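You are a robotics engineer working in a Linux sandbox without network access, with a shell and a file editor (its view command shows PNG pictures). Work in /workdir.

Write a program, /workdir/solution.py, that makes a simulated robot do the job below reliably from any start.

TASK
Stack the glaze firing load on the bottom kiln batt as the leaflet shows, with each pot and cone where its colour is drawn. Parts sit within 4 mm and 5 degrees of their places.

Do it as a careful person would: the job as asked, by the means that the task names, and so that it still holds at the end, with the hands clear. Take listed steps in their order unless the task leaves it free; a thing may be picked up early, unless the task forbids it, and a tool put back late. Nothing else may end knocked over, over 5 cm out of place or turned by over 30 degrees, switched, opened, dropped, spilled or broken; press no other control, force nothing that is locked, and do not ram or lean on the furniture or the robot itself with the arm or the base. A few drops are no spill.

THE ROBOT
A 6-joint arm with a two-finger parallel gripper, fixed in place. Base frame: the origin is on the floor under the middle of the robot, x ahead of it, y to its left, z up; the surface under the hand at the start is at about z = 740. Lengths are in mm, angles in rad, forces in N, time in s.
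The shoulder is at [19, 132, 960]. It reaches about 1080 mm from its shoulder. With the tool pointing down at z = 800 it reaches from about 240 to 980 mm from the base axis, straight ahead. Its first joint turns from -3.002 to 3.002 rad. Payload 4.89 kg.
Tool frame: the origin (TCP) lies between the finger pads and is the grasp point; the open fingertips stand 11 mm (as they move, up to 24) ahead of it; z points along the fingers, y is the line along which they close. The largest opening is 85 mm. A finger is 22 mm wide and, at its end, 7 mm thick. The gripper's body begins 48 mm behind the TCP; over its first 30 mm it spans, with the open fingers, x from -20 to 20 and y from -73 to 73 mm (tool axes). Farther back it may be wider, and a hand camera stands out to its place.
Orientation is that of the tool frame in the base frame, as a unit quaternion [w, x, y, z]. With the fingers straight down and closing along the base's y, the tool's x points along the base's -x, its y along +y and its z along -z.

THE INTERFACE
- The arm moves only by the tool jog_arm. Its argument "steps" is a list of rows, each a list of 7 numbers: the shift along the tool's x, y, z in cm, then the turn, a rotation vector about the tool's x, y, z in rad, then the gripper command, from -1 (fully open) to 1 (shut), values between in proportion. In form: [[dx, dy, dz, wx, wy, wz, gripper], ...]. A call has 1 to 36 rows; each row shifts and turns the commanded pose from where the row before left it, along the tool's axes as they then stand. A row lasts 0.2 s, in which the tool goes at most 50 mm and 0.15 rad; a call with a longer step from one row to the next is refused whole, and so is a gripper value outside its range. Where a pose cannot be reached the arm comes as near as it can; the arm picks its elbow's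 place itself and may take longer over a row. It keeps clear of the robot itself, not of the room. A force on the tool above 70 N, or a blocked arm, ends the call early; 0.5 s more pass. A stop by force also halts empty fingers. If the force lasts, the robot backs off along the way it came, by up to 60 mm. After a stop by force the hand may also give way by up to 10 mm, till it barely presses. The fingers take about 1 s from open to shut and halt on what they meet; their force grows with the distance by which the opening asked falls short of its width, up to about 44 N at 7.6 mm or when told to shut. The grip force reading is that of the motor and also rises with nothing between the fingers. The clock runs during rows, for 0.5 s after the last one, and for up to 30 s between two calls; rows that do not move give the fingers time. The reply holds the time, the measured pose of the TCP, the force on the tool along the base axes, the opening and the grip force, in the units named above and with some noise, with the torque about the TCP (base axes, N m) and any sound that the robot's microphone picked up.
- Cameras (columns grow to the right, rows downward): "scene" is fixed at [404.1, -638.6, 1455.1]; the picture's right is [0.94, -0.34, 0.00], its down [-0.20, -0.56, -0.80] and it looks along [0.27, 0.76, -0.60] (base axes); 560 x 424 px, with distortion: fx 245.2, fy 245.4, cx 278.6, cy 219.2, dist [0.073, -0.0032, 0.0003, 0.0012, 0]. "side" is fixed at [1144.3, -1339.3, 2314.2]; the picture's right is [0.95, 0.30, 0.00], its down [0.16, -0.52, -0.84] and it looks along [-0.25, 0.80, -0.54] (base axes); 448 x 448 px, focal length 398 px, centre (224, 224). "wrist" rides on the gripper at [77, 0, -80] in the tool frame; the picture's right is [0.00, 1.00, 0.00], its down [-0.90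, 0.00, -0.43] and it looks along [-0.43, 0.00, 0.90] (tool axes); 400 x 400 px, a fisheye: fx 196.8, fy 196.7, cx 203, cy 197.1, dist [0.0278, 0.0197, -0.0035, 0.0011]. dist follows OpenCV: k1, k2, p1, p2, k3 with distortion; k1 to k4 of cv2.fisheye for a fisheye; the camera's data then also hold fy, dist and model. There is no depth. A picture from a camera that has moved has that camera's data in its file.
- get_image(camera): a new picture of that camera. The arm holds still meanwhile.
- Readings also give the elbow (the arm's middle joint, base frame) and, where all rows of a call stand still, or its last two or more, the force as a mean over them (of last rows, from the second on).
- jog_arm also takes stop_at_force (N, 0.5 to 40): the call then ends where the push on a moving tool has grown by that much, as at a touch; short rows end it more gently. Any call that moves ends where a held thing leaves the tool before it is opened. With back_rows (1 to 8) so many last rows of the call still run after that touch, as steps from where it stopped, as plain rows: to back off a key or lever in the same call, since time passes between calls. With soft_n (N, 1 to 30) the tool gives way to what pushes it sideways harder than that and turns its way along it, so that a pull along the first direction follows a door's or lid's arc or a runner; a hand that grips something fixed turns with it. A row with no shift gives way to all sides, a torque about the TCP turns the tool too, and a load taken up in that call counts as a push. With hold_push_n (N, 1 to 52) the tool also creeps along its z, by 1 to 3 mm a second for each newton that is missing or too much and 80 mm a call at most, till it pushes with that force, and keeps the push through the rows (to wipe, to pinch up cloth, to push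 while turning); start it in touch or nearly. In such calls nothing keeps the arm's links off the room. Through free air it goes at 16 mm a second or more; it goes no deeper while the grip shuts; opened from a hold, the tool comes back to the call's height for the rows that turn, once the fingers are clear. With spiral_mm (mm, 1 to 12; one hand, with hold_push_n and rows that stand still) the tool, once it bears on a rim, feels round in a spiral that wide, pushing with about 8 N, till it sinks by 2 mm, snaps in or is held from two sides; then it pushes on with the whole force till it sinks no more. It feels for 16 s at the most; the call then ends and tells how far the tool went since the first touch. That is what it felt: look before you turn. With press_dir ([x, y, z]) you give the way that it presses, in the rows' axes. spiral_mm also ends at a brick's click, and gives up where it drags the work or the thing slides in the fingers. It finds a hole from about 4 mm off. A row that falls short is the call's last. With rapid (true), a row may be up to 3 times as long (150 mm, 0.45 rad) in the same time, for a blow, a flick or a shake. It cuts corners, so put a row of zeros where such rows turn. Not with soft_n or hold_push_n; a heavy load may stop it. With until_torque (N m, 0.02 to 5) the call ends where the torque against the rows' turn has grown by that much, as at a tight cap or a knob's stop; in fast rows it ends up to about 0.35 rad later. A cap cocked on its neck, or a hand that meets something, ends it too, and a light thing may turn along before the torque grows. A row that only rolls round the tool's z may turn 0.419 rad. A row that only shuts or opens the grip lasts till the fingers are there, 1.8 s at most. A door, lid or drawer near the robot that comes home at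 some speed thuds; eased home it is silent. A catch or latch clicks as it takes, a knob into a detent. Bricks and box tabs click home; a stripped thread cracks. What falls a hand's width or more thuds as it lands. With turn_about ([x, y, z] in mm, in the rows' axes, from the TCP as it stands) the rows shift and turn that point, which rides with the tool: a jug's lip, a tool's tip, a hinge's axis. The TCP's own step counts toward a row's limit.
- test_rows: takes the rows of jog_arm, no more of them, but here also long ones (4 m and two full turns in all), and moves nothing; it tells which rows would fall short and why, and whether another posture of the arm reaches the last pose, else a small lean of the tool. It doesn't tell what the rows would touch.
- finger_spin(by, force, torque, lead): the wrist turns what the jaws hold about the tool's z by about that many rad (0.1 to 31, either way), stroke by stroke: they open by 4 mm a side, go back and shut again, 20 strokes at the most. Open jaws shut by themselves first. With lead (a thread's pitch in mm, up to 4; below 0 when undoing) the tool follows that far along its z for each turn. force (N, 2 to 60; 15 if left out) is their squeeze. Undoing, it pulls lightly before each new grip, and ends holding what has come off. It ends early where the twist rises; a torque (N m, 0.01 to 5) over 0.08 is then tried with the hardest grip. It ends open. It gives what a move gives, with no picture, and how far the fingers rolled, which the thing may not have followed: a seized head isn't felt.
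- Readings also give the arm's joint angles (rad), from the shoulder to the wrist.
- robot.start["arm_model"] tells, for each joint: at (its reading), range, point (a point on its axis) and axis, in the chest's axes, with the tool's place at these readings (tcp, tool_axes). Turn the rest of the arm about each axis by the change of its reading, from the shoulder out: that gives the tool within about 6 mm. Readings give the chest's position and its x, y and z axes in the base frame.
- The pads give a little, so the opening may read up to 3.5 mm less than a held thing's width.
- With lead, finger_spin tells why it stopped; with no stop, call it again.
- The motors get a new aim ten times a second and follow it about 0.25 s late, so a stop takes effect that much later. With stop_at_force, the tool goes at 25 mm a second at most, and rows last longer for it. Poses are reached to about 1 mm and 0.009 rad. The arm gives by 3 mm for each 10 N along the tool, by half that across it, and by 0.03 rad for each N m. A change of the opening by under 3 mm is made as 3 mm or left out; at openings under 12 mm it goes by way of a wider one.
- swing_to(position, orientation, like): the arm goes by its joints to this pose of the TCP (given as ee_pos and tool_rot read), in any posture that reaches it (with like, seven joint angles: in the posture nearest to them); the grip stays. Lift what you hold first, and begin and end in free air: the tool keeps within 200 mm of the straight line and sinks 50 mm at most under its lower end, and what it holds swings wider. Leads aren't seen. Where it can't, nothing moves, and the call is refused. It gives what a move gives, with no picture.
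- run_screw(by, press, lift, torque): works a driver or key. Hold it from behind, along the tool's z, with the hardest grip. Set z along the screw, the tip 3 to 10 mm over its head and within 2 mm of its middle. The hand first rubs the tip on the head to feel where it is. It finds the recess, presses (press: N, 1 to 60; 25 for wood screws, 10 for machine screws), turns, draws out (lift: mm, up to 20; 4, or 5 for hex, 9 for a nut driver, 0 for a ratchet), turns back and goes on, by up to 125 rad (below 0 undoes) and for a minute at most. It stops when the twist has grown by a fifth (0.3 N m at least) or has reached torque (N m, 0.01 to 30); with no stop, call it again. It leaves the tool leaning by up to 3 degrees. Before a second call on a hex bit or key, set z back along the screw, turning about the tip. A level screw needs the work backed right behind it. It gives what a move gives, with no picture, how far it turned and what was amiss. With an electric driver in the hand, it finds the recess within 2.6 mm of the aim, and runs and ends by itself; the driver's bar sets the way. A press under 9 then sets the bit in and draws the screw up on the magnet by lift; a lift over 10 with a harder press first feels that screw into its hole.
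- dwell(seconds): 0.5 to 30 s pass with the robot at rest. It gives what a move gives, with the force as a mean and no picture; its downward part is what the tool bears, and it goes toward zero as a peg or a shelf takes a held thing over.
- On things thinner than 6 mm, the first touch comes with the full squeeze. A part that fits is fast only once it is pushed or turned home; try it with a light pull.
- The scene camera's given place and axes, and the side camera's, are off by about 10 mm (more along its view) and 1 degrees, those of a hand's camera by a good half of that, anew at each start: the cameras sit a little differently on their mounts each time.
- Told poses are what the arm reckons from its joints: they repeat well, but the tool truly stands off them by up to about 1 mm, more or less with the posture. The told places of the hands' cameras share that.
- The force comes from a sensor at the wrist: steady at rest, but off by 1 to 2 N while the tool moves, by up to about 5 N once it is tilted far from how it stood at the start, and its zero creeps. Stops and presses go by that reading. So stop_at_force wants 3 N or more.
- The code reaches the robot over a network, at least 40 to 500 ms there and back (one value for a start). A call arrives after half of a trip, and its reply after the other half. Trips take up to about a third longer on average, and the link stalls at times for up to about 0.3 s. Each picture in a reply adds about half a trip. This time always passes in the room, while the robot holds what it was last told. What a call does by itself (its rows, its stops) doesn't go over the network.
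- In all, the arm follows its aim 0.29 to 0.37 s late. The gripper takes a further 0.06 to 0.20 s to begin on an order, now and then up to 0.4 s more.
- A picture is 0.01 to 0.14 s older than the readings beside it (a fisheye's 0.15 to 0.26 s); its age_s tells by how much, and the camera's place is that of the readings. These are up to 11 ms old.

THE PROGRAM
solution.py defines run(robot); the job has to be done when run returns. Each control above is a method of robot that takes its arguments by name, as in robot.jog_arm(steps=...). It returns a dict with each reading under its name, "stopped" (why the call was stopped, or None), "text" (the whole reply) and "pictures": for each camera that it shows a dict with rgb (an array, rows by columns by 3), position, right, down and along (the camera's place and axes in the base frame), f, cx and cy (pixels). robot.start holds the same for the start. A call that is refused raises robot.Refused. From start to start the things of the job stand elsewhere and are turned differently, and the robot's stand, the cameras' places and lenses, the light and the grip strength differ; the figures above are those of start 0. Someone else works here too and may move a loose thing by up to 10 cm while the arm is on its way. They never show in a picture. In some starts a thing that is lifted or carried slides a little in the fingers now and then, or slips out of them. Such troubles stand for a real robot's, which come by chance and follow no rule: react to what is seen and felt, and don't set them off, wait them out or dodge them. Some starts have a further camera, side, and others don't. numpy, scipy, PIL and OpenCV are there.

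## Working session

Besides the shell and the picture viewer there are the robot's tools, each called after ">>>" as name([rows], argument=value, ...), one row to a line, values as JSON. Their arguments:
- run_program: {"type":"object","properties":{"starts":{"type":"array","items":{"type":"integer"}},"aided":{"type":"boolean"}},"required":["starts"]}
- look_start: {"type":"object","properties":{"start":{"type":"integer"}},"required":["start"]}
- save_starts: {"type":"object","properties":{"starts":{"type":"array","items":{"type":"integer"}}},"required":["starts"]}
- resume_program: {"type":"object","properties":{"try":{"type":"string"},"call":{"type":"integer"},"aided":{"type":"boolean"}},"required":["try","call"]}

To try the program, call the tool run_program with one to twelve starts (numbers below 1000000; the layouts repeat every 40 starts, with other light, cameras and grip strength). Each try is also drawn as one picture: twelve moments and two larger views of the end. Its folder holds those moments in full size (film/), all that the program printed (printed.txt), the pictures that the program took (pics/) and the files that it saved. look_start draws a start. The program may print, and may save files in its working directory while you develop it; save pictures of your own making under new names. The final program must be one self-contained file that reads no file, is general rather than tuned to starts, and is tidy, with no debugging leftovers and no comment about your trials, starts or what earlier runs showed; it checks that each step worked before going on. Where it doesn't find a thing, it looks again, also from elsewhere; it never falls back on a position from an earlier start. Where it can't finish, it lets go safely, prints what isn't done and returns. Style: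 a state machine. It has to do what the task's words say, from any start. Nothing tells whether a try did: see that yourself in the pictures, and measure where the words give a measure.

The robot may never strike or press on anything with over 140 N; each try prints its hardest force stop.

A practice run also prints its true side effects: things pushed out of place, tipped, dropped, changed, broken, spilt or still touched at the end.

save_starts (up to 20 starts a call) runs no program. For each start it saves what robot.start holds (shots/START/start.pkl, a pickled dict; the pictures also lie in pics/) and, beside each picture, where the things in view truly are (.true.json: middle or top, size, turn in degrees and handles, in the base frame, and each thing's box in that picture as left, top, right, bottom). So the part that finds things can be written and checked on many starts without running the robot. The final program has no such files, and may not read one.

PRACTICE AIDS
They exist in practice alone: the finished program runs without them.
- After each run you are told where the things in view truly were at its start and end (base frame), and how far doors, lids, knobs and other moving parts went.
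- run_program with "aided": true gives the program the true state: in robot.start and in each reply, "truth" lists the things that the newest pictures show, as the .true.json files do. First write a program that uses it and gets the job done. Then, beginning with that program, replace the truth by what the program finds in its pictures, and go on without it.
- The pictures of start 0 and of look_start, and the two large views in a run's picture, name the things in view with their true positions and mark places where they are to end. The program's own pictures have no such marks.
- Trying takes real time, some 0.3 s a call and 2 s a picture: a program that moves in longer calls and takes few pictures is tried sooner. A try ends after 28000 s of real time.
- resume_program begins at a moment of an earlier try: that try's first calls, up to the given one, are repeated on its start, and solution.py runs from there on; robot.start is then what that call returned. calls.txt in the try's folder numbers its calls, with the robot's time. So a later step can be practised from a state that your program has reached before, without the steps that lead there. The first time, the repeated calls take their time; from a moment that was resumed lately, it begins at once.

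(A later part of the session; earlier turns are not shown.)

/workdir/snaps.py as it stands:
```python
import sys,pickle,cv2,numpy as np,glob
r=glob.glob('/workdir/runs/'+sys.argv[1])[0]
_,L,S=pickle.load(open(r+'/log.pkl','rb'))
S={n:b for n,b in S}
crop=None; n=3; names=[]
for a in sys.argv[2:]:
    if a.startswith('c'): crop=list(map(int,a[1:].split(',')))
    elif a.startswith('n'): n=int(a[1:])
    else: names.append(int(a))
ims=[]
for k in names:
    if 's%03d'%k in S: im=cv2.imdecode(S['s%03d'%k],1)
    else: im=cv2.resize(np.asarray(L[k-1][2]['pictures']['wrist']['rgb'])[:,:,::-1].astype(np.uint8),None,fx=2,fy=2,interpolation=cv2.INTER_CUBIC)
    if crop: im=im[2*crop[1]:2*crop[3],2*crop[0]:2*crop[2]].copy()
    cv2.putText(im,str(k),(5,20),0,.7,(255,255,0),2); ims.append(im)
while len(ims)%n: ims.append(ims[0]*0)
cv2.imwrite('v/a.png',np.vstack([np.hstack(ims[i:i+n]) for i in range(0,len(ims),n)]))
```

>>> run_program(starts=[0,1,2,3,5,6])

```text
start 0: the program ran to its end; ended at 725 s after 337 calls; force stops 0; side effects: none; picture: runs/009_start0/film.png
truly, at the start (base frame, mm): bottom kiln batt middle [774.0, 35.0, 750.0], turned 95.0 degrees; kiln prop middle [588.0, -344.0, 776.0], turned 131.0 degrees; round setter middle [905.0, -318.0, 754.0], turned 90.0 degrees; kiln prop middle [636.0, -174.0, 785.0], turned 84.0 degrees; round setter middle [729.0, -231.0, 754.0], turned 17.0 degrees; kiln prop middle [610.0, 29.0, 776.0], turned -146.0 degrees; round setter middle [942.0, -91.0, 751.0], turned 81.0 degrees; blue thumb pot middle [859.0, -171.0, 771.0], turned -7.0 degrees; yellow thumb pot middle [745.0, -331.0, 771.0], turned -10.0 degrees; teal thumb pot middle [824.0, -318.0, 771.0], turned 90.0 degrees;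 pink thumb pot middle [876.0, -239.0, 771.0], turned -81.0 degrees; green thumb pot middle [728.0, -123.0, 771.0], turned -92.0 degrees; perforated shelf middle [709.0, 337.0, 773.0], turned 89.0 degrees; cone holder middle [919.0, 353.0, 757.0], turned 55.0 degrees; red firing cone middle [827.0, 395.0, 779.0], turned 89.0 degrees; white firing cone middle [825.0, 275.0, 779.0], turned 89.0 degrees
truly, at the end (base frame, mm): bottom kiln batt middle [774.0, 35.0, 750.0], turned 95.0 degrees; kiln prop middle [826.0, 127.0, 788.0], turned 175.0 degrees; round setter middle [811.0, 38.0, 757.0], turned 117.0 degrees; kiln prop middle [840.0, -48.0, 788.0], turned 104.0 degrees; round setter middle [748.0, -28.0, 757.0], turned 40.0 degrees; kiln prop middle [717.0, 30.0, 788.0], turned -132.0 degrees; round setter middle [739.0, 91.0, 757.0], turned 96.0 degrees; blue thumb pot middle [748.0, -28.0, 779.0], turned -2.0 degrees; yellow thumb pot middle [811.0, 38.0, 779.0], turned 12.0 degrees; teal thumb pot middle [738.0, 91.0, 779.0], turned 115.0 degrees; pink thumb pot middle [746.0, -35.0, 848.0], turned -69.0 degrees; green thumb pot middle [735.0, 96.0, 848.0], turned -73.0 degrees; perforated shelf middle [775.0, 34.0, 822.0], turned 95.0 degrees; cone holder middle [826.0, 37.0, 834.0], turned 96.0 degrees; red firing cone middle [830.0, 0.0, 860.0], turned -24.0 degrees; white firing cone middle [829.0, 37.0, 860.0], turned 96.0 degrees
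The load is stacked.
calls 337 real 1536 cpu 75

start 1: the program ran to its end; ended at 641 s after 303 calls; force stops 0; side effects: none; picture: runs/009_start1/film.png
truly, at the start (base frame, mm): bottom kiln batt middle [750.0, 171.0, 750.0], turned 7.0 degrees; kiln prop middle [631.0, -243.0, 785.0], turned 107.0 degrees; round setter middle [895.0, -227.0, 754.0], turned 89.0 degrees; kiln prop middle [558.0, -187.0, 776.0], turned -112.0 degrees; round setter middle [933.0, -140.0, 754.0], turned -145.0 degrees; kiln prop middle [654.0, 49.0, 776.0], turned 100.0 degrees; round setter middle [933.0, -19.0, 754.0], turned -86.0 degrees; blue thumb pot middle [822.0, -98.0, 771.0], turned 170.0 degrees; yellow thumb pot middle [818.0, -242.0, 771.0], turned -12.0 degrees; teal thumb pot middle [807.0, -179.0, 771.0], turned 1.0 degrees; pink thumb pot middle [753.0, -37.0, 771.0], turned 96.0 degrees; green thumb pot middle [726.0, -115.0, 771.0], turned 169.0 degrees; perforated shelf middle [708.0, 410.0, 773.0], turned 91.0 degrees; cone holder middle [949.0, 345.0, 756.0], turned -123.0 degrees; red firing cone middle [823.0, 472.0, 779.0], turned 91.0 degrees; white firing cone middle [826.0, 352.0, 779.0], turned 91.0 degrees
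truly, at the end (base frame, mm): bottom kiln batt middle [750.0, 171.0, 750.0], turned 7.0 degrees; kiln prop middle [743.0, 230.0, 788.0], turned 129.0 degrees; round setter middle [686.0, 197.0, 757.0], turned 121.0 degrees; kiln prop middle [844.0, 125.0, 788.0], turned -70.0 degrees; kiln prop middle [670.0, 104.0, 788.0], turned 113.0 degrees; round setter middle [752.0, 135.0, 757.0], turned -73.0 degrees; blue thumb pot middle [687.0, 196.0, 779.0], turned -169.0 degrees; yellow thumb pot middle [754.0, 136.0, 779.0], turned 13.0 degrees; pink thumb pot middle [681.0, 200.0, 848.0], turned 122.0 degrees; green thumb pot middle [810.0, 215.0, 848.0], turned -170.0 degrees; perforated shelf middle [750.0, 172.0, 822.0], turned 7.0 degrees; cone holder middle [755.0, 125.0, 834.0], turned 7.0 degrees; red firing cone middle [721.0, 122.0, 860.0], turned 126.0 degrees; white firing cone middle [758.0, 127.0, 860.0], turned 126.0 degrees; grey firing cone middle [793.0, 131.0, 860.0], turned 127.0 degrees; leaflet middle [456.0, 128.0, 873.0], turned 97.0 degrees
The load is stacked.
calls 303 real 1347 cpu 67

start 2: the program ran to its end; ended at 716 s after 306 calls; force stops 0; side effects: none; picture: runs/009_start2/film.png
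truly, at the start (base frame, mm): bottom kiln batt middle [769.0, 199.0, 750.0], turned -76.0 degrees; kiln prop middle [687.0, -169.0, 785.0], turned -41.0 degrees; round setter middle [905.0, -168.0, 754.0], turned 90.0 degrees; kiln prop middle [485.0, -150.0, 776.0], turned 38.0 degrees; round setter middle [952.0, -82.0, 754.0], turned 52.0 degrees; kiln prop middle [662.0, 8.0, 785.0], turned 90.0 degrees; round setter middle [725.0, -83.0, 754.0], turned -69.0 degrees; blue thumb pot middle [825.0, 8.0, 771.0], turned 90.0 degrees; yellow thumb pot middle [820.0, -72.0, 771.0], turned 50.0 degrees; teal thumb pot middle [828.0, -199.0, 771.0], turned 178.0 degrees; pink thumb pot middle [892.0, 26.0, 771.0], turned -65.0 degrees; green thumb pot middle [750.0, 25.0, 771.0], turned -102.0 degrees; perforated shelf middle [705.0, 518.0, 773.0], turned 93.0 degrees; cone holder middle [928.0, 429.0, 757.0], turned -33.0 degrees; red firing cone middle [818.0, 584.0, 779.0], turned 93.0 degrees; white firing cone middle [825.0, 465.0, 779.0], turned 93.0 degrees
truly, at the end (base frame, mm): bottom kiln batt middle [769.0, 199.0, 750.0], turned -76.0 degrees; kiln prop middle [826.0, 212.0, 788.0], turned 24.0 degrees; round setter middle [735.0, 190.0, 757.0], turned 119.0 degrees; kiln prop middle [692.0, 271.0, 788.0], turned 94.0 degrees; round setter middle [786.0, 264.0, 757.0], turned 77.0 degrees; kiln prop middle [734.0, 100.0, 788.0], turned 102.0 degrees; round setter middle [815.0, 148.0, 757.0], turned -47.0 degrees; blue thumb pot middle [786.0, 265.0, 779.0], turned 114.0 degrees; yellow thumb pot middle [735.0, 190.0, 779.0], turned 74.0 degrees; teal thumb pot middle [815.0, 148.0, 779.0], turned -153.0 degrees; pink thumb pot middle [790.0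, 270.0, 848.0], turned -42.0 degrees; green thumb pot middle [822.0, 142.0, 848.0], turned -85.0 degrees; perforated shelf middle [770.0, 198.0, 822.0], turned -76.0 degrees; cone holder middle [725.0, 187.0, 834.0], turned -77.0 degrees; red firing cone middle [719.0, 221.0, 860.0], turned 43.0 degrees; white firing cone middle [728.0, 186.0, 860.0], turned 44.0 degrees
The load is stacked.
calls 306 real 1481 cpu 68

start 3: the program ran to its end; ended at 694 s after 265 calls; force stops 0; side effects: none; picture: runs/009_start3/film.png
truly, at the start (base frame, mm): bottom kiln batt middle [765.0, 110.0, 750.0], turned 93.0 degrees; kiln prop middle [651.0, -277.0, 785.0], turned -123.0 degrees; round setter middle [942.0, -298.0, 754.0], turned 4.0 degrees; kiln prop middle [715.0, -200.0, 785.0], turned 100.0 degrees; round setter middle [896.0, -160.0, 754.0], turned 147.0 degrees; kiln prop middle [675.0, -38.0, 776.0], turned -87.0 degrees; round setter middle [899.0, -52.0, 754.0], turned 78.0 degrees; blue thumb pot middle [818.0, -67.0, 771.0], turned 71.0 degrees; yellow thumb pot middle [737.0, -277.0, 771.0], turned 41.0 degrees; teal thumb pot middle [843.0, -290.0, 771.0], turned -33.0 degrees; pink thumb pot middle [824.0, -180.0, 771.0], turned 90.0 degrees; green thumb pot middle [724.0, -116.0, 771.0], turned 133.0 degrees; perforated shelf middle [705.0, 415.0, 773.0], turned 90.0 degrees; cone holder middle [919.0, 410.0, 757.0], turned -70.0 degrees; red firing cone middle [822.0, 475.0, 779.0], turned 90.0 degrees; white firing cone middle [822.0, 355.0, 779.0], turned 90.0 degrees
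truly, at the end (base frame, mm): bottom kiln batt middle [765.0, 110.0, 750.0], turned 93.0 degrees; kiln prop middle [828.0, 26.0, 788.0], turned -99.0 degrees; kiln prop middle [708.0, 108.0, 788.0], turned -60.0 degrees; round setter middle [731.0, 170.0, 757.0], turned 94.0 degrees; yellow thumb pot middle [802.0, 113.0, 779.0], turned 70.0 degrees; teal thumb pot middle [731.0, 169.0, 779.0], turned 1.0 degrees; perforated shelf middle [705.0, 415.0, 773.0], turned 90.0 degrees; cone holder middle [919.0, 410.0, 757.0], turned -70.0 degrees; red firing cone middle [822.0, 475.0, 779.0], turned 90.0 degrees; white firing cone middle [822.0, 355.0, 779.0], turned 90.0 degrees; grey firing cone middle [822.0, 415.0, 779.0], turned 90.0 degrees; tea towel middle [617.0, 654.0, 758.0], its own corners [[624.0, 640.0, 741.0], [670.0, 746.0, 745.0], [662.0, 739.0, 754.0], [509.0, 578.0, 741.0]], 30% lying open; ware board middle [780.0, 415.0, 754.0], turned 90.0 degrees
choose: there is no grip for step 4: white prop at [88.0, -58.0] on the batt
Not done: step 4: white prop at [88.0, -58.0] on the batt
Not done: step 5: white shelf at [0.0, 0.0] on the batt
Not done: step 6: pink pot at [-66.0, 36.0] on the shelf
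Not done: step 6: green pot at [66.0, 36.0] on the shelf
Not done: step 7: terracotta holder at [0.0, -48.0] on the shelf
Not done: step 8: red cone at [-36.0, 0.0] on the holder
Not done: step 8: white cone at [0.0, 0.0] on the holder
Not done: step 8: grey cone at [36.0, 0.0] on the holder
calls 265 real 1291 cpu 80

start 5: the program ran to its end; ended at 475 s after 204 calls; force stops 0; side effects: none; picture: runs/009_start5/film.png
truly, at the start (base frame, mm): bottom kiln batt middle [860.0, 144.0, 750.0], turned 171.0 degrees; kiln prop middle [634.0, -293.0, 785.0], turned -172.0 degrees; round setter middle [924.0, -43.0, 751.0], turned -64.0 degrees; kiln prop middle [578.0, -130.0, 753.0], turned -94.0 degrees; round setter middle [729.0, -180.0, 754.0], turned -56.0 degrees; kiln prop middle [615.0, 8.0, 776.0], turned -165.0 degrees; round setter middle [899.0, -148.0, 754.0], turned -20.0 degrees; blue thumb pot middle [824.0, -92.0, 771.0], turned 90.0 degrees; yellow thumb pot middle [743.0, -268.0, 771.0], turned 90.0 degrees; teal thumb pot middle [824.0, -268.0, 771.0], turned 90.0 degrees; pink thumb pot middle [824.0, -180.0, 771.0], turned 90.0 degrees; green thumb pot middle [730.0, -81.0, 771.0], turned -76.0 degrees; perforated shelf middle [715.0, 409.0, 773.0], turned 83.0 degrees; cone holder middle [943.0, 454.0, 757.0], turned -163.0 degrees; red firing cone middle [839.0, 455.0, 779.0], turned 83.0 degrees; white firing cone middle [824.0, 336.0, 779.0], turned 83.0 degrees
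truly, at the end (base frame, mm): bottom kiln batt middle [860.0, 144.0, 750.0], turned 171.0 degrees; kiln prop middle [634.0, -293.0, 785.0], turned -172.0 degrees; round setter middle [866.0, 183.0, 757.0], turned -49.0 degrees; kiln prop middle [578.0, -130.0, 753.0], turned -94.0 degrees; round setter middle [796.0, 121.0, 757.0], turned -22.0 degrees; kiln prop middle [615.0, 8.0, 776.0], turned -165.0 degrees; round setter middle [915.0, 103.0, 757.0], turned -6.0 degrees; blue thumb pot middle [824.0, -92.0, 771.0], turned 90.0 degrees; yellow thumb pot middle [743.0, -268.0, 771.0], turned 90.0 degrees; teal thumb pot middle [824.0, -268.0, 771.0], turned 90.0 degrees; pink thumb pot middle [824.0, -180.0, 771.0], turned 90.0 degrees; green thumb pot middle [730.0, -81.0, 771.0], turned -76.0 degrees; perforated shelf middle [715.0, 409.0, 773.0], turned 83.0 degrees; cone holder middle [943.0, 454.0, 757.0], turned -163.0 degrees; red firing cone middle [839.0, 455.0, 779.0], turned 83.0 degrees; white firing cone middle [824.0, 336.0, 779.0], turned 83.0 degrees
Not done: step 2: white setter at [0.0, -36.0] on the batt
Not done: step 3: blue pot at [-60.0, 32.0] on the batt
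Not done: step 3: yellow pot at [0.0, -36.0] on the batt
Not done: step 3: teal pot at [60.0, 32.0] on the batt
Not done: step 4: white prop at [0.0, 58.0] on the batt
Not done: step 4: white prop at [-88.0, -58.0] on the batt
Not done: step 4: white prop at [88.0, -58.0] on the batt
Not done: step 5: white shelf at [0.0, 0.0] on the batt
Not done: step 6: pink pot at [-66.0, 36.0] on the shelf
Not done: step 6: green pot at [66.0, 36.0] on the shelf
Not done: step 7: terracotta holder at [0.0, -48.0] on the shelf
Not done: step 8: red cone at [-36.0, 0.0] on the holder
Not done: step 8: white cone at [0.0, 0.0] on the holder
Not done: step 8: grey cone at [36.0, 0.0] on the holder
calls 204 real 921 cpu 67

start 6: the program ran to its end; ended at 755 s after 384 calls; force stops 0; side effects: none; picture: runs/009_start6/film.png
truly, at the start (base frame, mm): bottom kiln batt middle [817.0, 83.0, 750.0], turned 168.0 degrees; kiln prop middle [527.0, -295.0, 776.0], turned -47.0 degrees; round setter middle [926.0, -289.0, 754.0], turned 124.0 degrees; kiln prop middle [582.0, -255.0, 776.0], turned 149.0 degrees; round setter middle [953.0, -173.0, 754.0], turned -169.0 degrees; kiln prop middle [643.0, -104.0, 785.0], turned 158.0 degrees; round setter middle [899.0, -78.0, 754.0], turned 89.0 degrees; blue thumb pot middle [838.0, -152.0, 771.0], turned -98.0 degrees; yellow thumb pot middle [738.0, -301.0, 771.0], turned -74.0 degrees; teal thumb pot middle [824.0, -268.0, 771.0], turned 90.0 degrees; pink thumb pot middle [749.0, -165.0, 771.0], turned -60.0 degrees; green thumb pot middle [743.0, -92.0, 771.0], turned 90.0 degrees; perforated shelf middle [726.0, 405.0, 773.0], turned 89.0 degrees; cone holder middle [948.0, 280.0, 757.0], turned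 -6.0 degrees; red firing cone middle [844.0, 463.0, 779.0], turned 89.0 degrees; white firing cone middle [842.0, 343.0, 779.0], turned 89.0 degrees
truly, at the end (base frame, mm): bottom kiln batt middle [817.0, 83.0, 750.0], turned 168.0 degrees; kiln prop middle [744.0, 159.0, 788.0], turned 3.0 degrees; round setter middle [752.0, 64.0, 757.0], turned 147.0 degrees; kiln prop middle [915.0, 122.0, 788.0], turned -174.0 degrees; round setter middle [827.0, 119.0, 757.0], turned -150.0 degrees; kiln prop middle [806.0, 27.0, 788.0], turned 172.0 degrees; round setter middle [869.0, 39.0, 757.0], turned 92.0 degrees; blue thumb pot middle [871.0, 40.0, 779.0], turned -81.0 degrees; yellow thumb pot middle [826.0, 118.0, 779.0], turned -46.0 degrees; teal thumb pot middle [753.0, 64.0, 779.0], turned 114.0 degrees; pink thumb pot middle [749.0, -165.0, 771.0], turned -60.0 degrees; green thumb pot middle [743.0, -92.0, 771.0], turned 90.0 degrees; perforated shelf middle [726.0, 405.0, 773.0], turned 89.0 degrees; cone holder middle [948.0, 280.0, 757.0], turned -6.0 degrees; red firing cone middle [844.0, 463.0, 779.0], turned 89.0 degrees; white firing cone middle [842.0, 343.0, 779.0], turned 89.0 degrees
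pick: stopped in row 4: the held thing left the tool; the commanded pose is now the measured one
place: the prop doesn't go home
carry: the prop can't be set down in this grip
carry: the prop can't be set down in this grip
carry: the prop can't be set down in this grip
carry: the prop can't be set down in this grip
carry: the prop can't be set down in this grip
carry: the prop can't be set down in this grip
carry: the prop can't be set down in this grip
carry: the prop can't be set down in this grip
carry: the prop can't be set down in this grip
carry: the prop can't be set down in this grip
carry: the prop can't be set down in this grip
carry: the prop can't be set down in this grip
carry: the prop can't be set down in this grip
carry: the prop can't be set down in this grip
carry: the prop can't be set down in this grip
carry: the prop can't be set down in this grip
carry: the prop can't be set down in this grip
carry: the prop can't be set down in this grip
carry: the prop can't be set down in this grip
carry: the prop can't be set down in this grip
carry: the prop can't be set down in this grip
carry: the prop can't be set down in this grip
carry: the prop can't be set down in this grip
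carry: the prop can't be set down in this grip
carry: the prop can't be set down in this grip
recover: the arm fell short of a pose
recover: the arm fell short of a pose
recover: the arm fell short of a pose
Not done: step 4: white prop at [-88.0, -58.0] on the batt
Not done: step 5: white shelf at [0.0, 0.0] on the batt
Not done: step 6: pink pot at [-66.0, 36.0] on the shelf
Not done: step 6: green pot at [66.0, 36.0] on the shelf
Not done: step 7: terracotta holder at [0.0, -48.0] on the shelf
Not done: step 8: red cone at [-36.0, 0.0] on the holder
Not done: step 8: white cone at [0.0, 0.0] on the holder
Not done: step 8: grey cone at [36.0, 0.0] on the holder
calls 384 real 1635 cpu 56
```

```bash
cd /workdir; echo S3; grep -v "==" runs/009_start3/notes.txt | grep -E "found|PRINT|plan|recheck|review" | cut -c1-150 | sed -n '7,60p' | grep -vE "pot|cone"| head -40; echo S5;  grep -v "==" runs/009_start5/notes.txt | grep -E "PRINT|check|locate|review|found white s" | cut -c1-150 | head -30
```

```text
S3
 46  237 found white setter <941.7 -298.0 749.0 y108.3 t0.0> 0.43 True
 46  237 found white setter <899.4 -54.3 748.4 y87.3 t20.8> 0.43 False
 46  237 found white setter <896.1 -160.2 749.0 y160.7 t0.0> 0.42 True
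 46  239 found white prop <675.0 -38.2 740.0 y110.1 t0.0> 0.39 True
 46  239 found white prop <650.9 -277.0 749.0 y84.5 t0.0> 0.25 True
 46  244 plan step 2: white setter at [-60.0, 32.0] on the batt <896.1 -160.2 749.0 y160.7 t0.0> 0.71 ((0 0.00) 0.00) [-0.35 1.09 0.86 1.95 1.57 -1.32
 54  305 recheck white setter <941.8 -298.5 748.7 y61.8 t1.1> 0.43
 54  305 recheck white setter <899.4 -54.1 747.9 y85.3 t21.0> 0.31
 54  305 recheck white setter <896.0 -160.3 748.2 y162.1 t0.2> 0.40
 54  309 plan step 2: white setter at [-60.0, 32.0] on the batt <895.8 -160.3 749.0 y166.1 t0.0> 0.71 ((0 0.00) 0.00) [-0.35 1.09 0.86 1.95 1.57 -0.37
 68  380 plan step 2: white setter at [0.0, -36.0] on the batt <941.6 -298.1 749.0 y63.6 t0.0> 0.90 ((0 0.28) 0.00) [-0.45 1.17 0.79 2.22 1.65 0.26]
 82  452 plan step 2: white setter at [60.0, 32.0] on the batt <899.4 -54.1 747.9 y85.3 t21.0> 0.87 ((0 -0.28) 0.00) [-0.03 1.13 0.93 2.11 2.21 -1.66]
138  720 plan step 4: white prop at [0.0, 58.0] on the batt <675.0 -38.2 740.0 y110.1 t0.0> 0.77 ((0 0.00) 0.00) [-0.28 0.56 1.80 2.36 1.57 0.68]
153  792 plan step 4: white prop at [-88.0, -58.0] on the batt <650.9 -277.0 749.0 y84.5 t0.0> 0.61 ((0 0.00) 0.00) [-0.65 0.61 1.68 2.29 1.57 1.28]
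189  938 recheck terracotta holder <919.4 410.4 749.3 y110.2 t0.3> 0.79
209 1030 recheck terracotta holder <920.1 410.1 748.6 y110.2 t0.7> 0.79
209 1033 found white prop <1076.2 489.4 771.4 y112.6 t85.3> 0.37 False
209 1033 plan step 4: white prop at [88.0, -58.0] on the batt <1076.2 489.4 771.4 y112.6 t85.3> inf None None
209 PRINT choose: there is no grip for step 4: white prop at [88.0, -58.0] on the batt
215 1067 review step 2: white setter at [-60.0, 32.0] on the batt <0.9 0.1 -0.0 y-0.0 t0.0> 0.00 0
215 1067 review step 2: white setter at [0.0, -36.0] on the batt <2.0 0.1 0.0 y-0.0 t0.0> 0.00 0
215 1067 review step 2: white setter at [60.0, 32.0] on the batt <1.4 -0.4 -0.0 y0.0 t0.0> 0.00 0
215 1067 review step 4: white prop at [0.0, 58.0] on the batt <0.5 -0.6 0.0 y0.0 t0.0> 0.00 0
215 1067 review step 4: white prop at [-88.0, -58.0] on the batt <0.7 -0.4 0.0 y0.0 t0.0> 0.00 0
215 1067 recheck white prop <1074.0 493.3 770.6 y110.9 t82.9> 0.00
235 1159 recheck terracotta holder <919.9 409.9 749.2 y110.1 t0.3> 0.73
S5
 45  220 found white setter <924.4 -45.1 746.0 y117.5 t15.1> 0.49 False
 45  220 found white setter <899.1 -149.0 749.0 y125.7 t0.0> 0.43 True
 45  220 found white setter <728.7 -181.2 749.0 y130.1 t0.0> 0.34 True
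 47  267 locate [0.05 -0.11 0.00] 0.63 0.91 95 (0.91 0.92 0.78 0.77 0.95)
 59  319 check <-0.5 -0.0 -0.0 y-31.0 t0.0> (0.50 0.00) 0.57 94
 61  333 locate [0.38 0.42 0.00] 0.61 0.91 94 (0.98 0.98 0.98 0.93 0.97 0.82 0.91)
 73  384 check <-0.1 2.9 0.0 y-17.6 t0.0> (2.93 0.00) 0.55 95
 75  393 locate [2.64 2.23 0.00] 0.32 0.95 94 (0.95)
 87  440 check <1.4 2.2 -0.0 y-20.2 t0.0> (2.60 0.00) 0.58 95
 89  452 locate [3.66 1.14 0.00] 0.34 0.95 95 (0.95)
101  496 check <-0.2 1.4 -0.0 y-12.0 t0.0> (1.41 0.00) 0.59 94
103  507 locate [0.19 0.25 0.28] 0.60 0.82 94 (0.98 0.96)
115  552 check <0.4 -3.9 0.0 y121.6 t0.0> (3.88 0.00) 0.55 95
117  564 locate [3.40 1.95 0.00] 0.28 0.90 94 (0.87 0.66)
123  589 review step 2: white setter at [-60.0, 32.0] on the batt <-0.5 -0.0 0.0 y1.5 t0.0> 0.58 269
123  589 review step 2: white setter at [60.0, 32.0] on the batt <-0.5 1.2 0.0 y-0.8 t0.0> 0.57 255
123  589 recheck white setter <864.3 184.4 746.0 y-36.5 t2.4> 0.49
123  589 recheck white cone <822.0 334.7 749.9 y80.6 t1.6> 0.60
143  668 recheck blue pot <824.9 -93.0 749.5 y31.8 t0.5> 0.60
143  668 recheck yellow pot <743.9 -269.1 749.1 y81.5 t0.6> 0.58
143  668 recheck teal pot <824.9 -268.8 749.2 y130.5 t0.6> 0.55
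143  669 recheck pink pot <823.9 -179.9 749.6 y66.5 t1.7> 0.48
143  669 recheck green pot <730.2 -82.2 749.2 y46.9 t0.1> 0.52
143  669 recheck terracotta holder <942.8 453.0 748.9 y-163.4 t1.5> 0.64
143  670 recheck white prop <615.6 7.1 740.3 y164.0 t0.1> 0.54
143  670 recheck white prop <634.5 -294.0 749.4 y82.1 t0.2> 0.46
143  670 recheck white prop <615.0 -134.0 753.2 y-94.5 t89.7> 0.55
143  670 recheck red cone <835.0 453.7 749.4 y88.0 t1.0> 0.65
143  671 recheck white cone <820.5 335.9 749.7 y89.8 t1.1> 0.43
143  671 recheck grey cone <828.6 394.3 748.9 y81.4 t0.2> 0.57
```

```bash
cd /workdir; grep -v "==" runs/009_start6/notes.txt | awk '/plan step 4/{f=1} f' | grep -v "can't be set" | cut -c1-170 | head -64; grep -n "PRINT pick" runs/009_start6/notes.txt
```

```text
130  644 plan step 4: white prop at [0.0, 58.0] on the batt <643.4 -104.6 749.0 y94.3 t0.0> 0.61 ((0 0.00) 0.00) [-0.41 0.51 1.87 2.38 1.57 0.31]
132  655 locate [0.15 -0.04 0.00] 0.49 0.79 127 (0.95 0.98 0.98 0.99)
135  667 gripped <-0.1 -0.1 0.5 y-0.0 t0.3> [0.40 -1.30 0.00] 26.00 34.30
139  684 in hand True ([0.21 0.06 0.03] 0.34 0.55) ([-0.47 0.05 0.78] 0.97 0.59) 26.00
139  684 track batt <-0.2 0.1 -0.0 y0.1 t0.0> 0.80 171
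141  689 in hand True ([-0.10 0.19 0.04] 0.08 0.54) ([-0.73 0.21 0.77] 0.64 0.57) 26.00
141  689 track batt <0.2 -0.1 -0.0 y0.0 t0.0> 0.74 152
146  711 probe 0 True [-0.44 0.26 -0.07] [-0.50 -1.20 0.60]
149  718 track batt <0.2 0.3 -0.0 y-0.1 t0.0> 0.82 212
149  718 check <-0.6 -0.4 0.0 y-58.4 t0.0> (0.68 0.00) 0.49 127
149  720 plan step 4: white prop at [88.0, -58.0] on the batt <582.9 -255.5 740.0 y106.8 t0.0> 0.59 ((0 0.00) 0.00) [-0.69 0.50 1.91 2.41 1.57 -0.19]
151  729 locate [0.10 0.20 0.00] 0.59 0.85 127 (0.99 0.98)
154  739 gripped <-0.0 -0.8 0.1 y0.0 t0.3> [0.20 -1.30 0.40] 26.00 34.80
156 PRINT pick: stopped in row 4: the held thing left the tool; the commanded pose is now the measured one
162  769 track batt <0.4 -0.4 -0.0 y-0.3 t0.0> 0.53 583
162  769 review step 2: white setter at [-60.0, 32.0] on the batt <-1.0 -2.3 0.0 y0.3 t0.0> 0.55 141
162  769 review step 2: white setter at [0.0, -36.0] on the batt <-0.5 -2.6 0.0 y0.6 t0.0> 0.58 70
162  769 review step 2: white setter at [60.0, 32.0] on the batt <-1.0 -2.1 0.0 y0.3 t0.0> 0.57 151
162  769 review step 3: blue pot at [-60.0, 32.0] on the batt <-1.6 -0.6 -0.0 y2.0 t0.0> 0.55 212
162  769 review step 3: yellow pot at [0.0, -36.0] on the batt <-2.2 -4.9 0.0 y-0.4 t0.0> 0.64 109
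162  769 review step 3: teal pot at [60.0, 32.0] on the batt <-1.5 -1.0 0.0 y0.6 t0.0> 0.57 200
162  769 review step 4: white prop at [0.0, 58.0] on the batt <-1.3 -0.7 0.0 y-1.4 t0.0> 0.62 239
162  769 recheck white prop <527.3 -294.7 739.4 y27.5 t0.3> 0.54
162  770 found white prop <409.5 -422.8 753.7 y40.4 t90.5> 0.65 False
162  773 plan step 3: yellow pot at [0.0, -36.0] on the batt <828.6 122.5 756.9 y167.3 t0.0> 0.63 ((0 0.00) 0.00) [-0.02 0.86 1.21 2.07 1.57 1.51]
164  788 locate [-2.34 -4.91 0.00] 0.69 0.72 94 (0.73)
167  801 gripped <-0.1 0.1 0.8 y-0.1 t0.3> [-0.20 -0.70 0.70] 45.60 34.60
171  815 in hand False ([-0.77 -0.01 -0.02] -0.21 0.10) ([-2.35 0.31 -1.98] -5.44 0.47) 45.60
171  815 track batt <-0.3 0.5 -0.0 y0.3 t0.0> 0.62 193
173  824 touch True [-0.03 1.17 3.58] [0.30 -0.80 1.10]
176  832 track batt <-0.0 0.2 -0.0 y-0.0 t0.0> 0.80 233
176  833 check <-0.8 0.3 0.0 y-0.9 t0.0> (0.87 0.00) 0.72 91
176  835 plan step 4: white prop at [88.0, -58.0] on the batt <527.4 -295.0 740.0 y26.9 t0.0> 0.59 ((0 0.00) 0.00) [-0.81 0.45 2.00 2.45 1.57 1.08]
178  845 locate [-0.01 -0.20 0.00] 0.67 0.86 128 (0.99)
181  857 gripped <0.1 0.8 0.2 y-0.1 t0.3> [0.30 -0.80 0.80] 25.60 34.40
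185  877 in hand True ([-0.36 -0.04 -0.03] 0.84 0.57) ([-0.70 0.21 0.37] 1.35 0.60) 25.60
185  877 track batt <-0.6 -0.3 -0.0 y-0.2 t0.0> 0.50 176
187  883 in hand True ([-0.06 0.07 -0.01] 0.20 0.50) ([-0.21 0.21 0.15] 0.37 0.51) 25.60
187  883 track batt <0.4 0.3 0.0 y0.2 t0.0> 0.60 139
192  902 probe 0 True [-0.07 -0.00 5.17] [-0.10 -1.10 -0.70]
195  910 in hand True ([-0.02 0.22 0.01] 0.11 0.52) ([-0.18 0.22 0.22] 0.24 0.52) 25.60
195  910 track batt <-2.1 0.3 -0.0 y-0.1 t0.0> 0.54 138
197  920 probe 1 True [-0.82 0.50 6.76] [-0.90 0.00 0.70]
203  942 probe 2 True [-0.52 0.40 6.96] [-1.10 0.00 0.20]
206  954 probe 3 True [-0.17 0.74 6.87] [-0.60 -1.40 -0.40]
212  977 probe 4 True [-1.61 1.15 5.67] [-1.00 -0.80 -0.30]
215  989 probe 5 True [-1.61 0.09 5.67] [-0.10 -0.50 0.20]
218 1002 probe 6 True [-1.22 -0.10 6.36] [-1.10 0.00 0.10]
222 1017 probe 7 True [-0.22 -0.70 7.16] [-1.30 -0.10 0.00]
228 1038 probe 8 True [2.79 -0.05 9.07] [0.00 -0.60 0.40]
234 1058 probe 9 True [0.88 1.10 7.96] [-1.50 -0.90 0.00]
238 1073 probe 10 True [-0.11 1.35 7.17] [-0.60 -0.80 0.20]
242 1087 probe 11 True [-1.11 1.65 6.47] [-1.00 -1.00 -0.30]
248 1113 probe 12 True [-2.21 1.19 0.37] [0.20 -1.00 0.30]
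251 1122 track batt <2.0 -0.6 -0.0 y0.1 t0.0> 0.61 228
251 1122 check <-0.1 -0.9 0.0 y-89.9 t0.0> (0.91 0.00) 0.56 126
251 1122 plan step 4: white prop at [-88.0, -58.0] on the batt <409.5 -422.8 753.7 y40.4 t90.5> 1.65 ((1 0.56) 0.00) [-1.04 1.18 0.78 0.94 1.72 -0.09]
253 1132 locate [1.43 -1.08 -0.72] 0.65 0.96 108 (0.99)
256 1145 gripped <-0.6 -0.2 0.9 y-0.3 t0.3> [-2.00 -0.50 0.10] 26.00 34.30
260 1172 in hand True ([-1.40 -0.08 -0.04] 0.88 0.40) ([-1.74 -0.08 0.75] 2.89 0.49) 25.60
260 1172 track batt <1.3 0.7 -0.0 y0.6 t0.0> 0.68 78
262 1178 in hand True ([-0.25 0.06 0.04] 0.06 0.43) ([-1.57 0.08 1.47] 0.65 0.51) 25.60
262 1178 track batt <-0.1 0.5 -0.0 y0.2 t0.0> 0.70 64
265 1189 probe 0 True [-0.24 -0.06 11.43] [0.80 -1.40 1.40]
131:156 PRINT pick: stopped in row 4: the held thing left the tool; the commanded pose is now the measured one
```

```bash
cd /workdir; for s in 0 1 2 3 5 6; do grep -E " (plates|camera) " runs/009_start$s/notes.txt | tail -2 | cut -c1-200; done; grep -v "==" runs/009_start5/notes.txt | awk '$1>=59 && $1<=117' | cut -c1-150; python snaps.py 009_start5 68 73 75 83 87 89 c60,40,340,330
```

```text
 21   95 plates <775.5 34.4 740.0 y94.7 t0.0> <710.4 336.4 769.3 y88.6 t0.0> <561.4 62.5 743.5 y87.9 t60.0> 0.69 0.59 [0.89 -1.77 9.37 -0.32 -0.07 0.71]
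 46  207 camera [0.86 -1.66 9.51 -0.31 -0.07 0.64] <775.5 34.5 740.0 y94.7 t0.0> <709.8 336.6 769.0 y88.8 t0.0>
 21   94 plates <749.4 171.9 740.0 y6.6 t0.0> <707.2 410.3 769.2 y91.2 t0.0> <551.1 140.6 743.6 y97.4 t60.0> 0.66 0.59 [2.08 -3.96 -10.39 -0.03 -0.13 -0.43]
 45  189 camera [2.20 -4.09 -10.09 -0.05 -0.15 -0.45] <749.4 171.9 740.0 y6.7 t0.0> <707.1 410.2 769.3 y91.2 t0.0>
 21  100 plates <770.3 198.3 740.0 y-76.3 t0.0> <706.7 517.1 769.5 y93.3 t0.0> <591.9 121.9 743.6 y86.9 t60.0> 0.79 0.71 [-1.98 1.87 6.70 0.46 0.29 -0.28]
 45  208 camera [-1.73 1.90 7.14 0.47 0.27 -0.32] <770.2 198.4 740.0 y-76.3 t0.0> <706.2 517.1 769.3 y93.4 t0.0>
 21   98 plates <765.6 110.2 740.0 y93.1 t0.0> <705.9 415.4 769.6 y89.9 t0.0> <592.0 88.4 743.6 y87.9 t60.0> 0.83 0.78 [-1.04 -3.10 -9.27 -0.60 0.31 0.41]
 46  224 camera [-1.03 -3.21 -8.85 -0.60 0.30 0.38] <765.6 110.3 740.0 y93.1 t0.0> <705.7 415.4 769.2 y89.9 t0.0>
 21  100 plates <860.4 143.4 740.0 y170.9 t0.0> <714.5 408.3 769.7 y83.1 t0.0> <562.0 96.8 743.6 y91.4 t60.0> 0.80 0.74 [-0.50 -2.72 -10.08 -0.28 -0.31 0.33]
 45  199 camera [-0.52 -2.71 -9.75 -0.26 -0.32 0.35] <860.4 143.4 740.0 y170.9 t0.0> <715.0 408.3 769.3 y83.1 t0.0>
 21   96 plates <817.9 82.5 740.0 y168.0 t0.0> <726.3 403.8 769.5 y88.9 t0.0> <550.2 62.3 743.6 y87.3 t60.0> 0.81 0.77 [0.54 4.10 15.02 0.22 0.13 0.28]
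 46  199 camera [0.54 3.92 15.55 0.23 0.11 0.30] <817.9 82.5 740.0 y168.0 t0.0> <726.6 403.9 768.9 y88.9 t0.0>
 59  319 track batt <0.3 0.3 -0.0 y0.0 t0.0> 0.89 270
 59  319 check <-0.5 -0.0 -0.0 y-31.0 t0.0> (0.50 0.00) 0.57 94
 59  322 plan step 2: white setter at [60.0, 32.0] on the batt <728.7 -181.2 749.0 y130.1 t0.0> 0.64 ((0 0.00) 0.00) [-0.46 0.74 1.56 2.30 1.57 -1.42]
 61  333 locate [0.38 0.42 0.00] 0.61 0.91 94 (0.98 0.98 0.98 0.93 0.97 0.82 0.91)
 64  346 gripped <0.0 -0.5 0.1 y-0.5 t0.4> [-0.40 0.20 0.30] 50.80 31.70
 68  367 in hand False ([-0.93 -0.04 -0.05] -0.69 0.35) ([-3.41 0.03 5.50] 1.22 0.51) 50.80
 68  367 track batt <-0.1 -0.6 -0.0 y0.1 t0.0> 0.81 223
 70  377 touch True [-0.44 0.33 -5.01] [0.00 0.10 0.40]
 73  384 track batt <-0.2 0.3 -0.0 y-0.0 t0.0> 0.70 262
 73  384 check <-0.1 2.9 0.0 y-17.6 t0.0> (2.93 0.00) 0.55 95
 73  386 plan step 2: white setter at [60.0, 32.0] on the batt <796.2 118.6 752.0 y153.3 t0.0> 0.68 ((0 0.00) 0.00) [-0.02 0.83 1.36 2.19 1.57 -0.86]
 75  393 locate [2.64 2.23 0.00] 0.32 0.95 94 (0.95)
 78  406 gripped <0.0 -0.1 0.4 y0.1 t0.4> [0.10 0.40 0.40] 50.00 24.10
 82  422 in hand False ([2.18 0.27 -0.01] -0.40 0.29) ([0.78 -0.33 4.82] 1.60 0.47) 50.00
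 82  422 track batt <0.2 0.1 0.0 y-0.0 t0.0> 0.65 214
 84  433 touch False [-0.17 -0.29 -4.23] [-0.50 -0.10 3.00]
 87  440 track batt <-0.2 0.4 -0.0 y0.0 t0.0> 0.73 267
 87  440 check <1.4 2.2 -0.0 y-20.2 t0.0> (2.60 0.00) 0.58 95
 87  442 plan step 2: white setter at [60.0, 32.0] on the batt <794.8 119.2 752.0 y150.6 t0.0> 0.68 ((0 0.00) 0.00) [-0.02 0.83 1.36 2.20 1.57 -0.29]
 89  452 locate [3.66 1.14 0.00] 0.34 0.95 95 (0.95)
 92  465 gripped <-0.1 0.3 0.2 y0.3 t0.5> [0.00 0.00 0.40] 50.80 24.30
 96  480 in hand False ([-1.91 -0.22 -0.02] -0.12 0.26) ([3.04 -0.19 -0.00] -2.00 0.55) 50.80
 96  480 track batt <-0.0 -0.3 0.0 y0.0 t0.0> 0.69 160
 98  489 touch True [0.55 -0.59 0.74] [0.40 0.30 0.50]
101  496 track batt <0.1 0.1 -0.0 y-0.1 t0.0> 0.84 230
101  496 check <-0.2 1.4 -0.0 y-12.0 t0.0> (1.41 0.00) 0.59 94
101  497 plan step 2: white setter at [0.0, -36.0] on the batt <924.4 -45.1 746.0 y117.5 t15.1> 0.72 ((0 0.00) 0.00) [-0.13 1.13 0.81 2.00 1.83 1.37]
103  507 locate [0.19 0.25 0.28] 0.60 0.82 94 (0.98 0.96)
106  517 gripped <-0.4 0.4 -0.2 y-0.2 t0.3> [0.40 -1.00 1.60] 50.80 31.80
110  535 in hand False ([0.30 -0.13 -0.03] -0.42 0.35) ([-2.64 -0.25 6.30] 1.03 0.49) 50.80
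110  535 track batt <0.1 0.4 -0.0 y0.1 t0.0> 0.77 218
112  546 touch False [0.64 -0.14 -5.89] [0.00 0.10 0.20]
115  552 track batt <0.2 0.0 -0.0 y-0.1 t0.0> 0.71 269
115  552 check <0.4 -3.9 0.0 y121.6 t0.0> (3.88 0.00) 0.55 95
115  554 plan step 2: white setter at [0.0, -36.0] on the batt <866.4 182.5 752.0 y-67.5 t0.0> 0.72 ((0 0.00) 0.00) [0.06 1.02 1.00 2.01 1.57 -0.59]
117  564 locate [3.40 1.95 0.00] 0.28 0.90 94 (0.87 0.66)Traceback (most recent call last):
  File "/workdir/snaps.py", line 13, in <module>
    else: im=cv2.resize(np.asarray(L[k-1][2]['pictures']['wrist']['rgb'])[:,:,::-1].astype(np.uint8),None,fx=2,fy=2,interpolation=cv2.INTER_CUBIC)
                                   ~~~~~~~~~~~~~~~~~~~~~^^^^^^^^^
KeyError: 'wrist'
```

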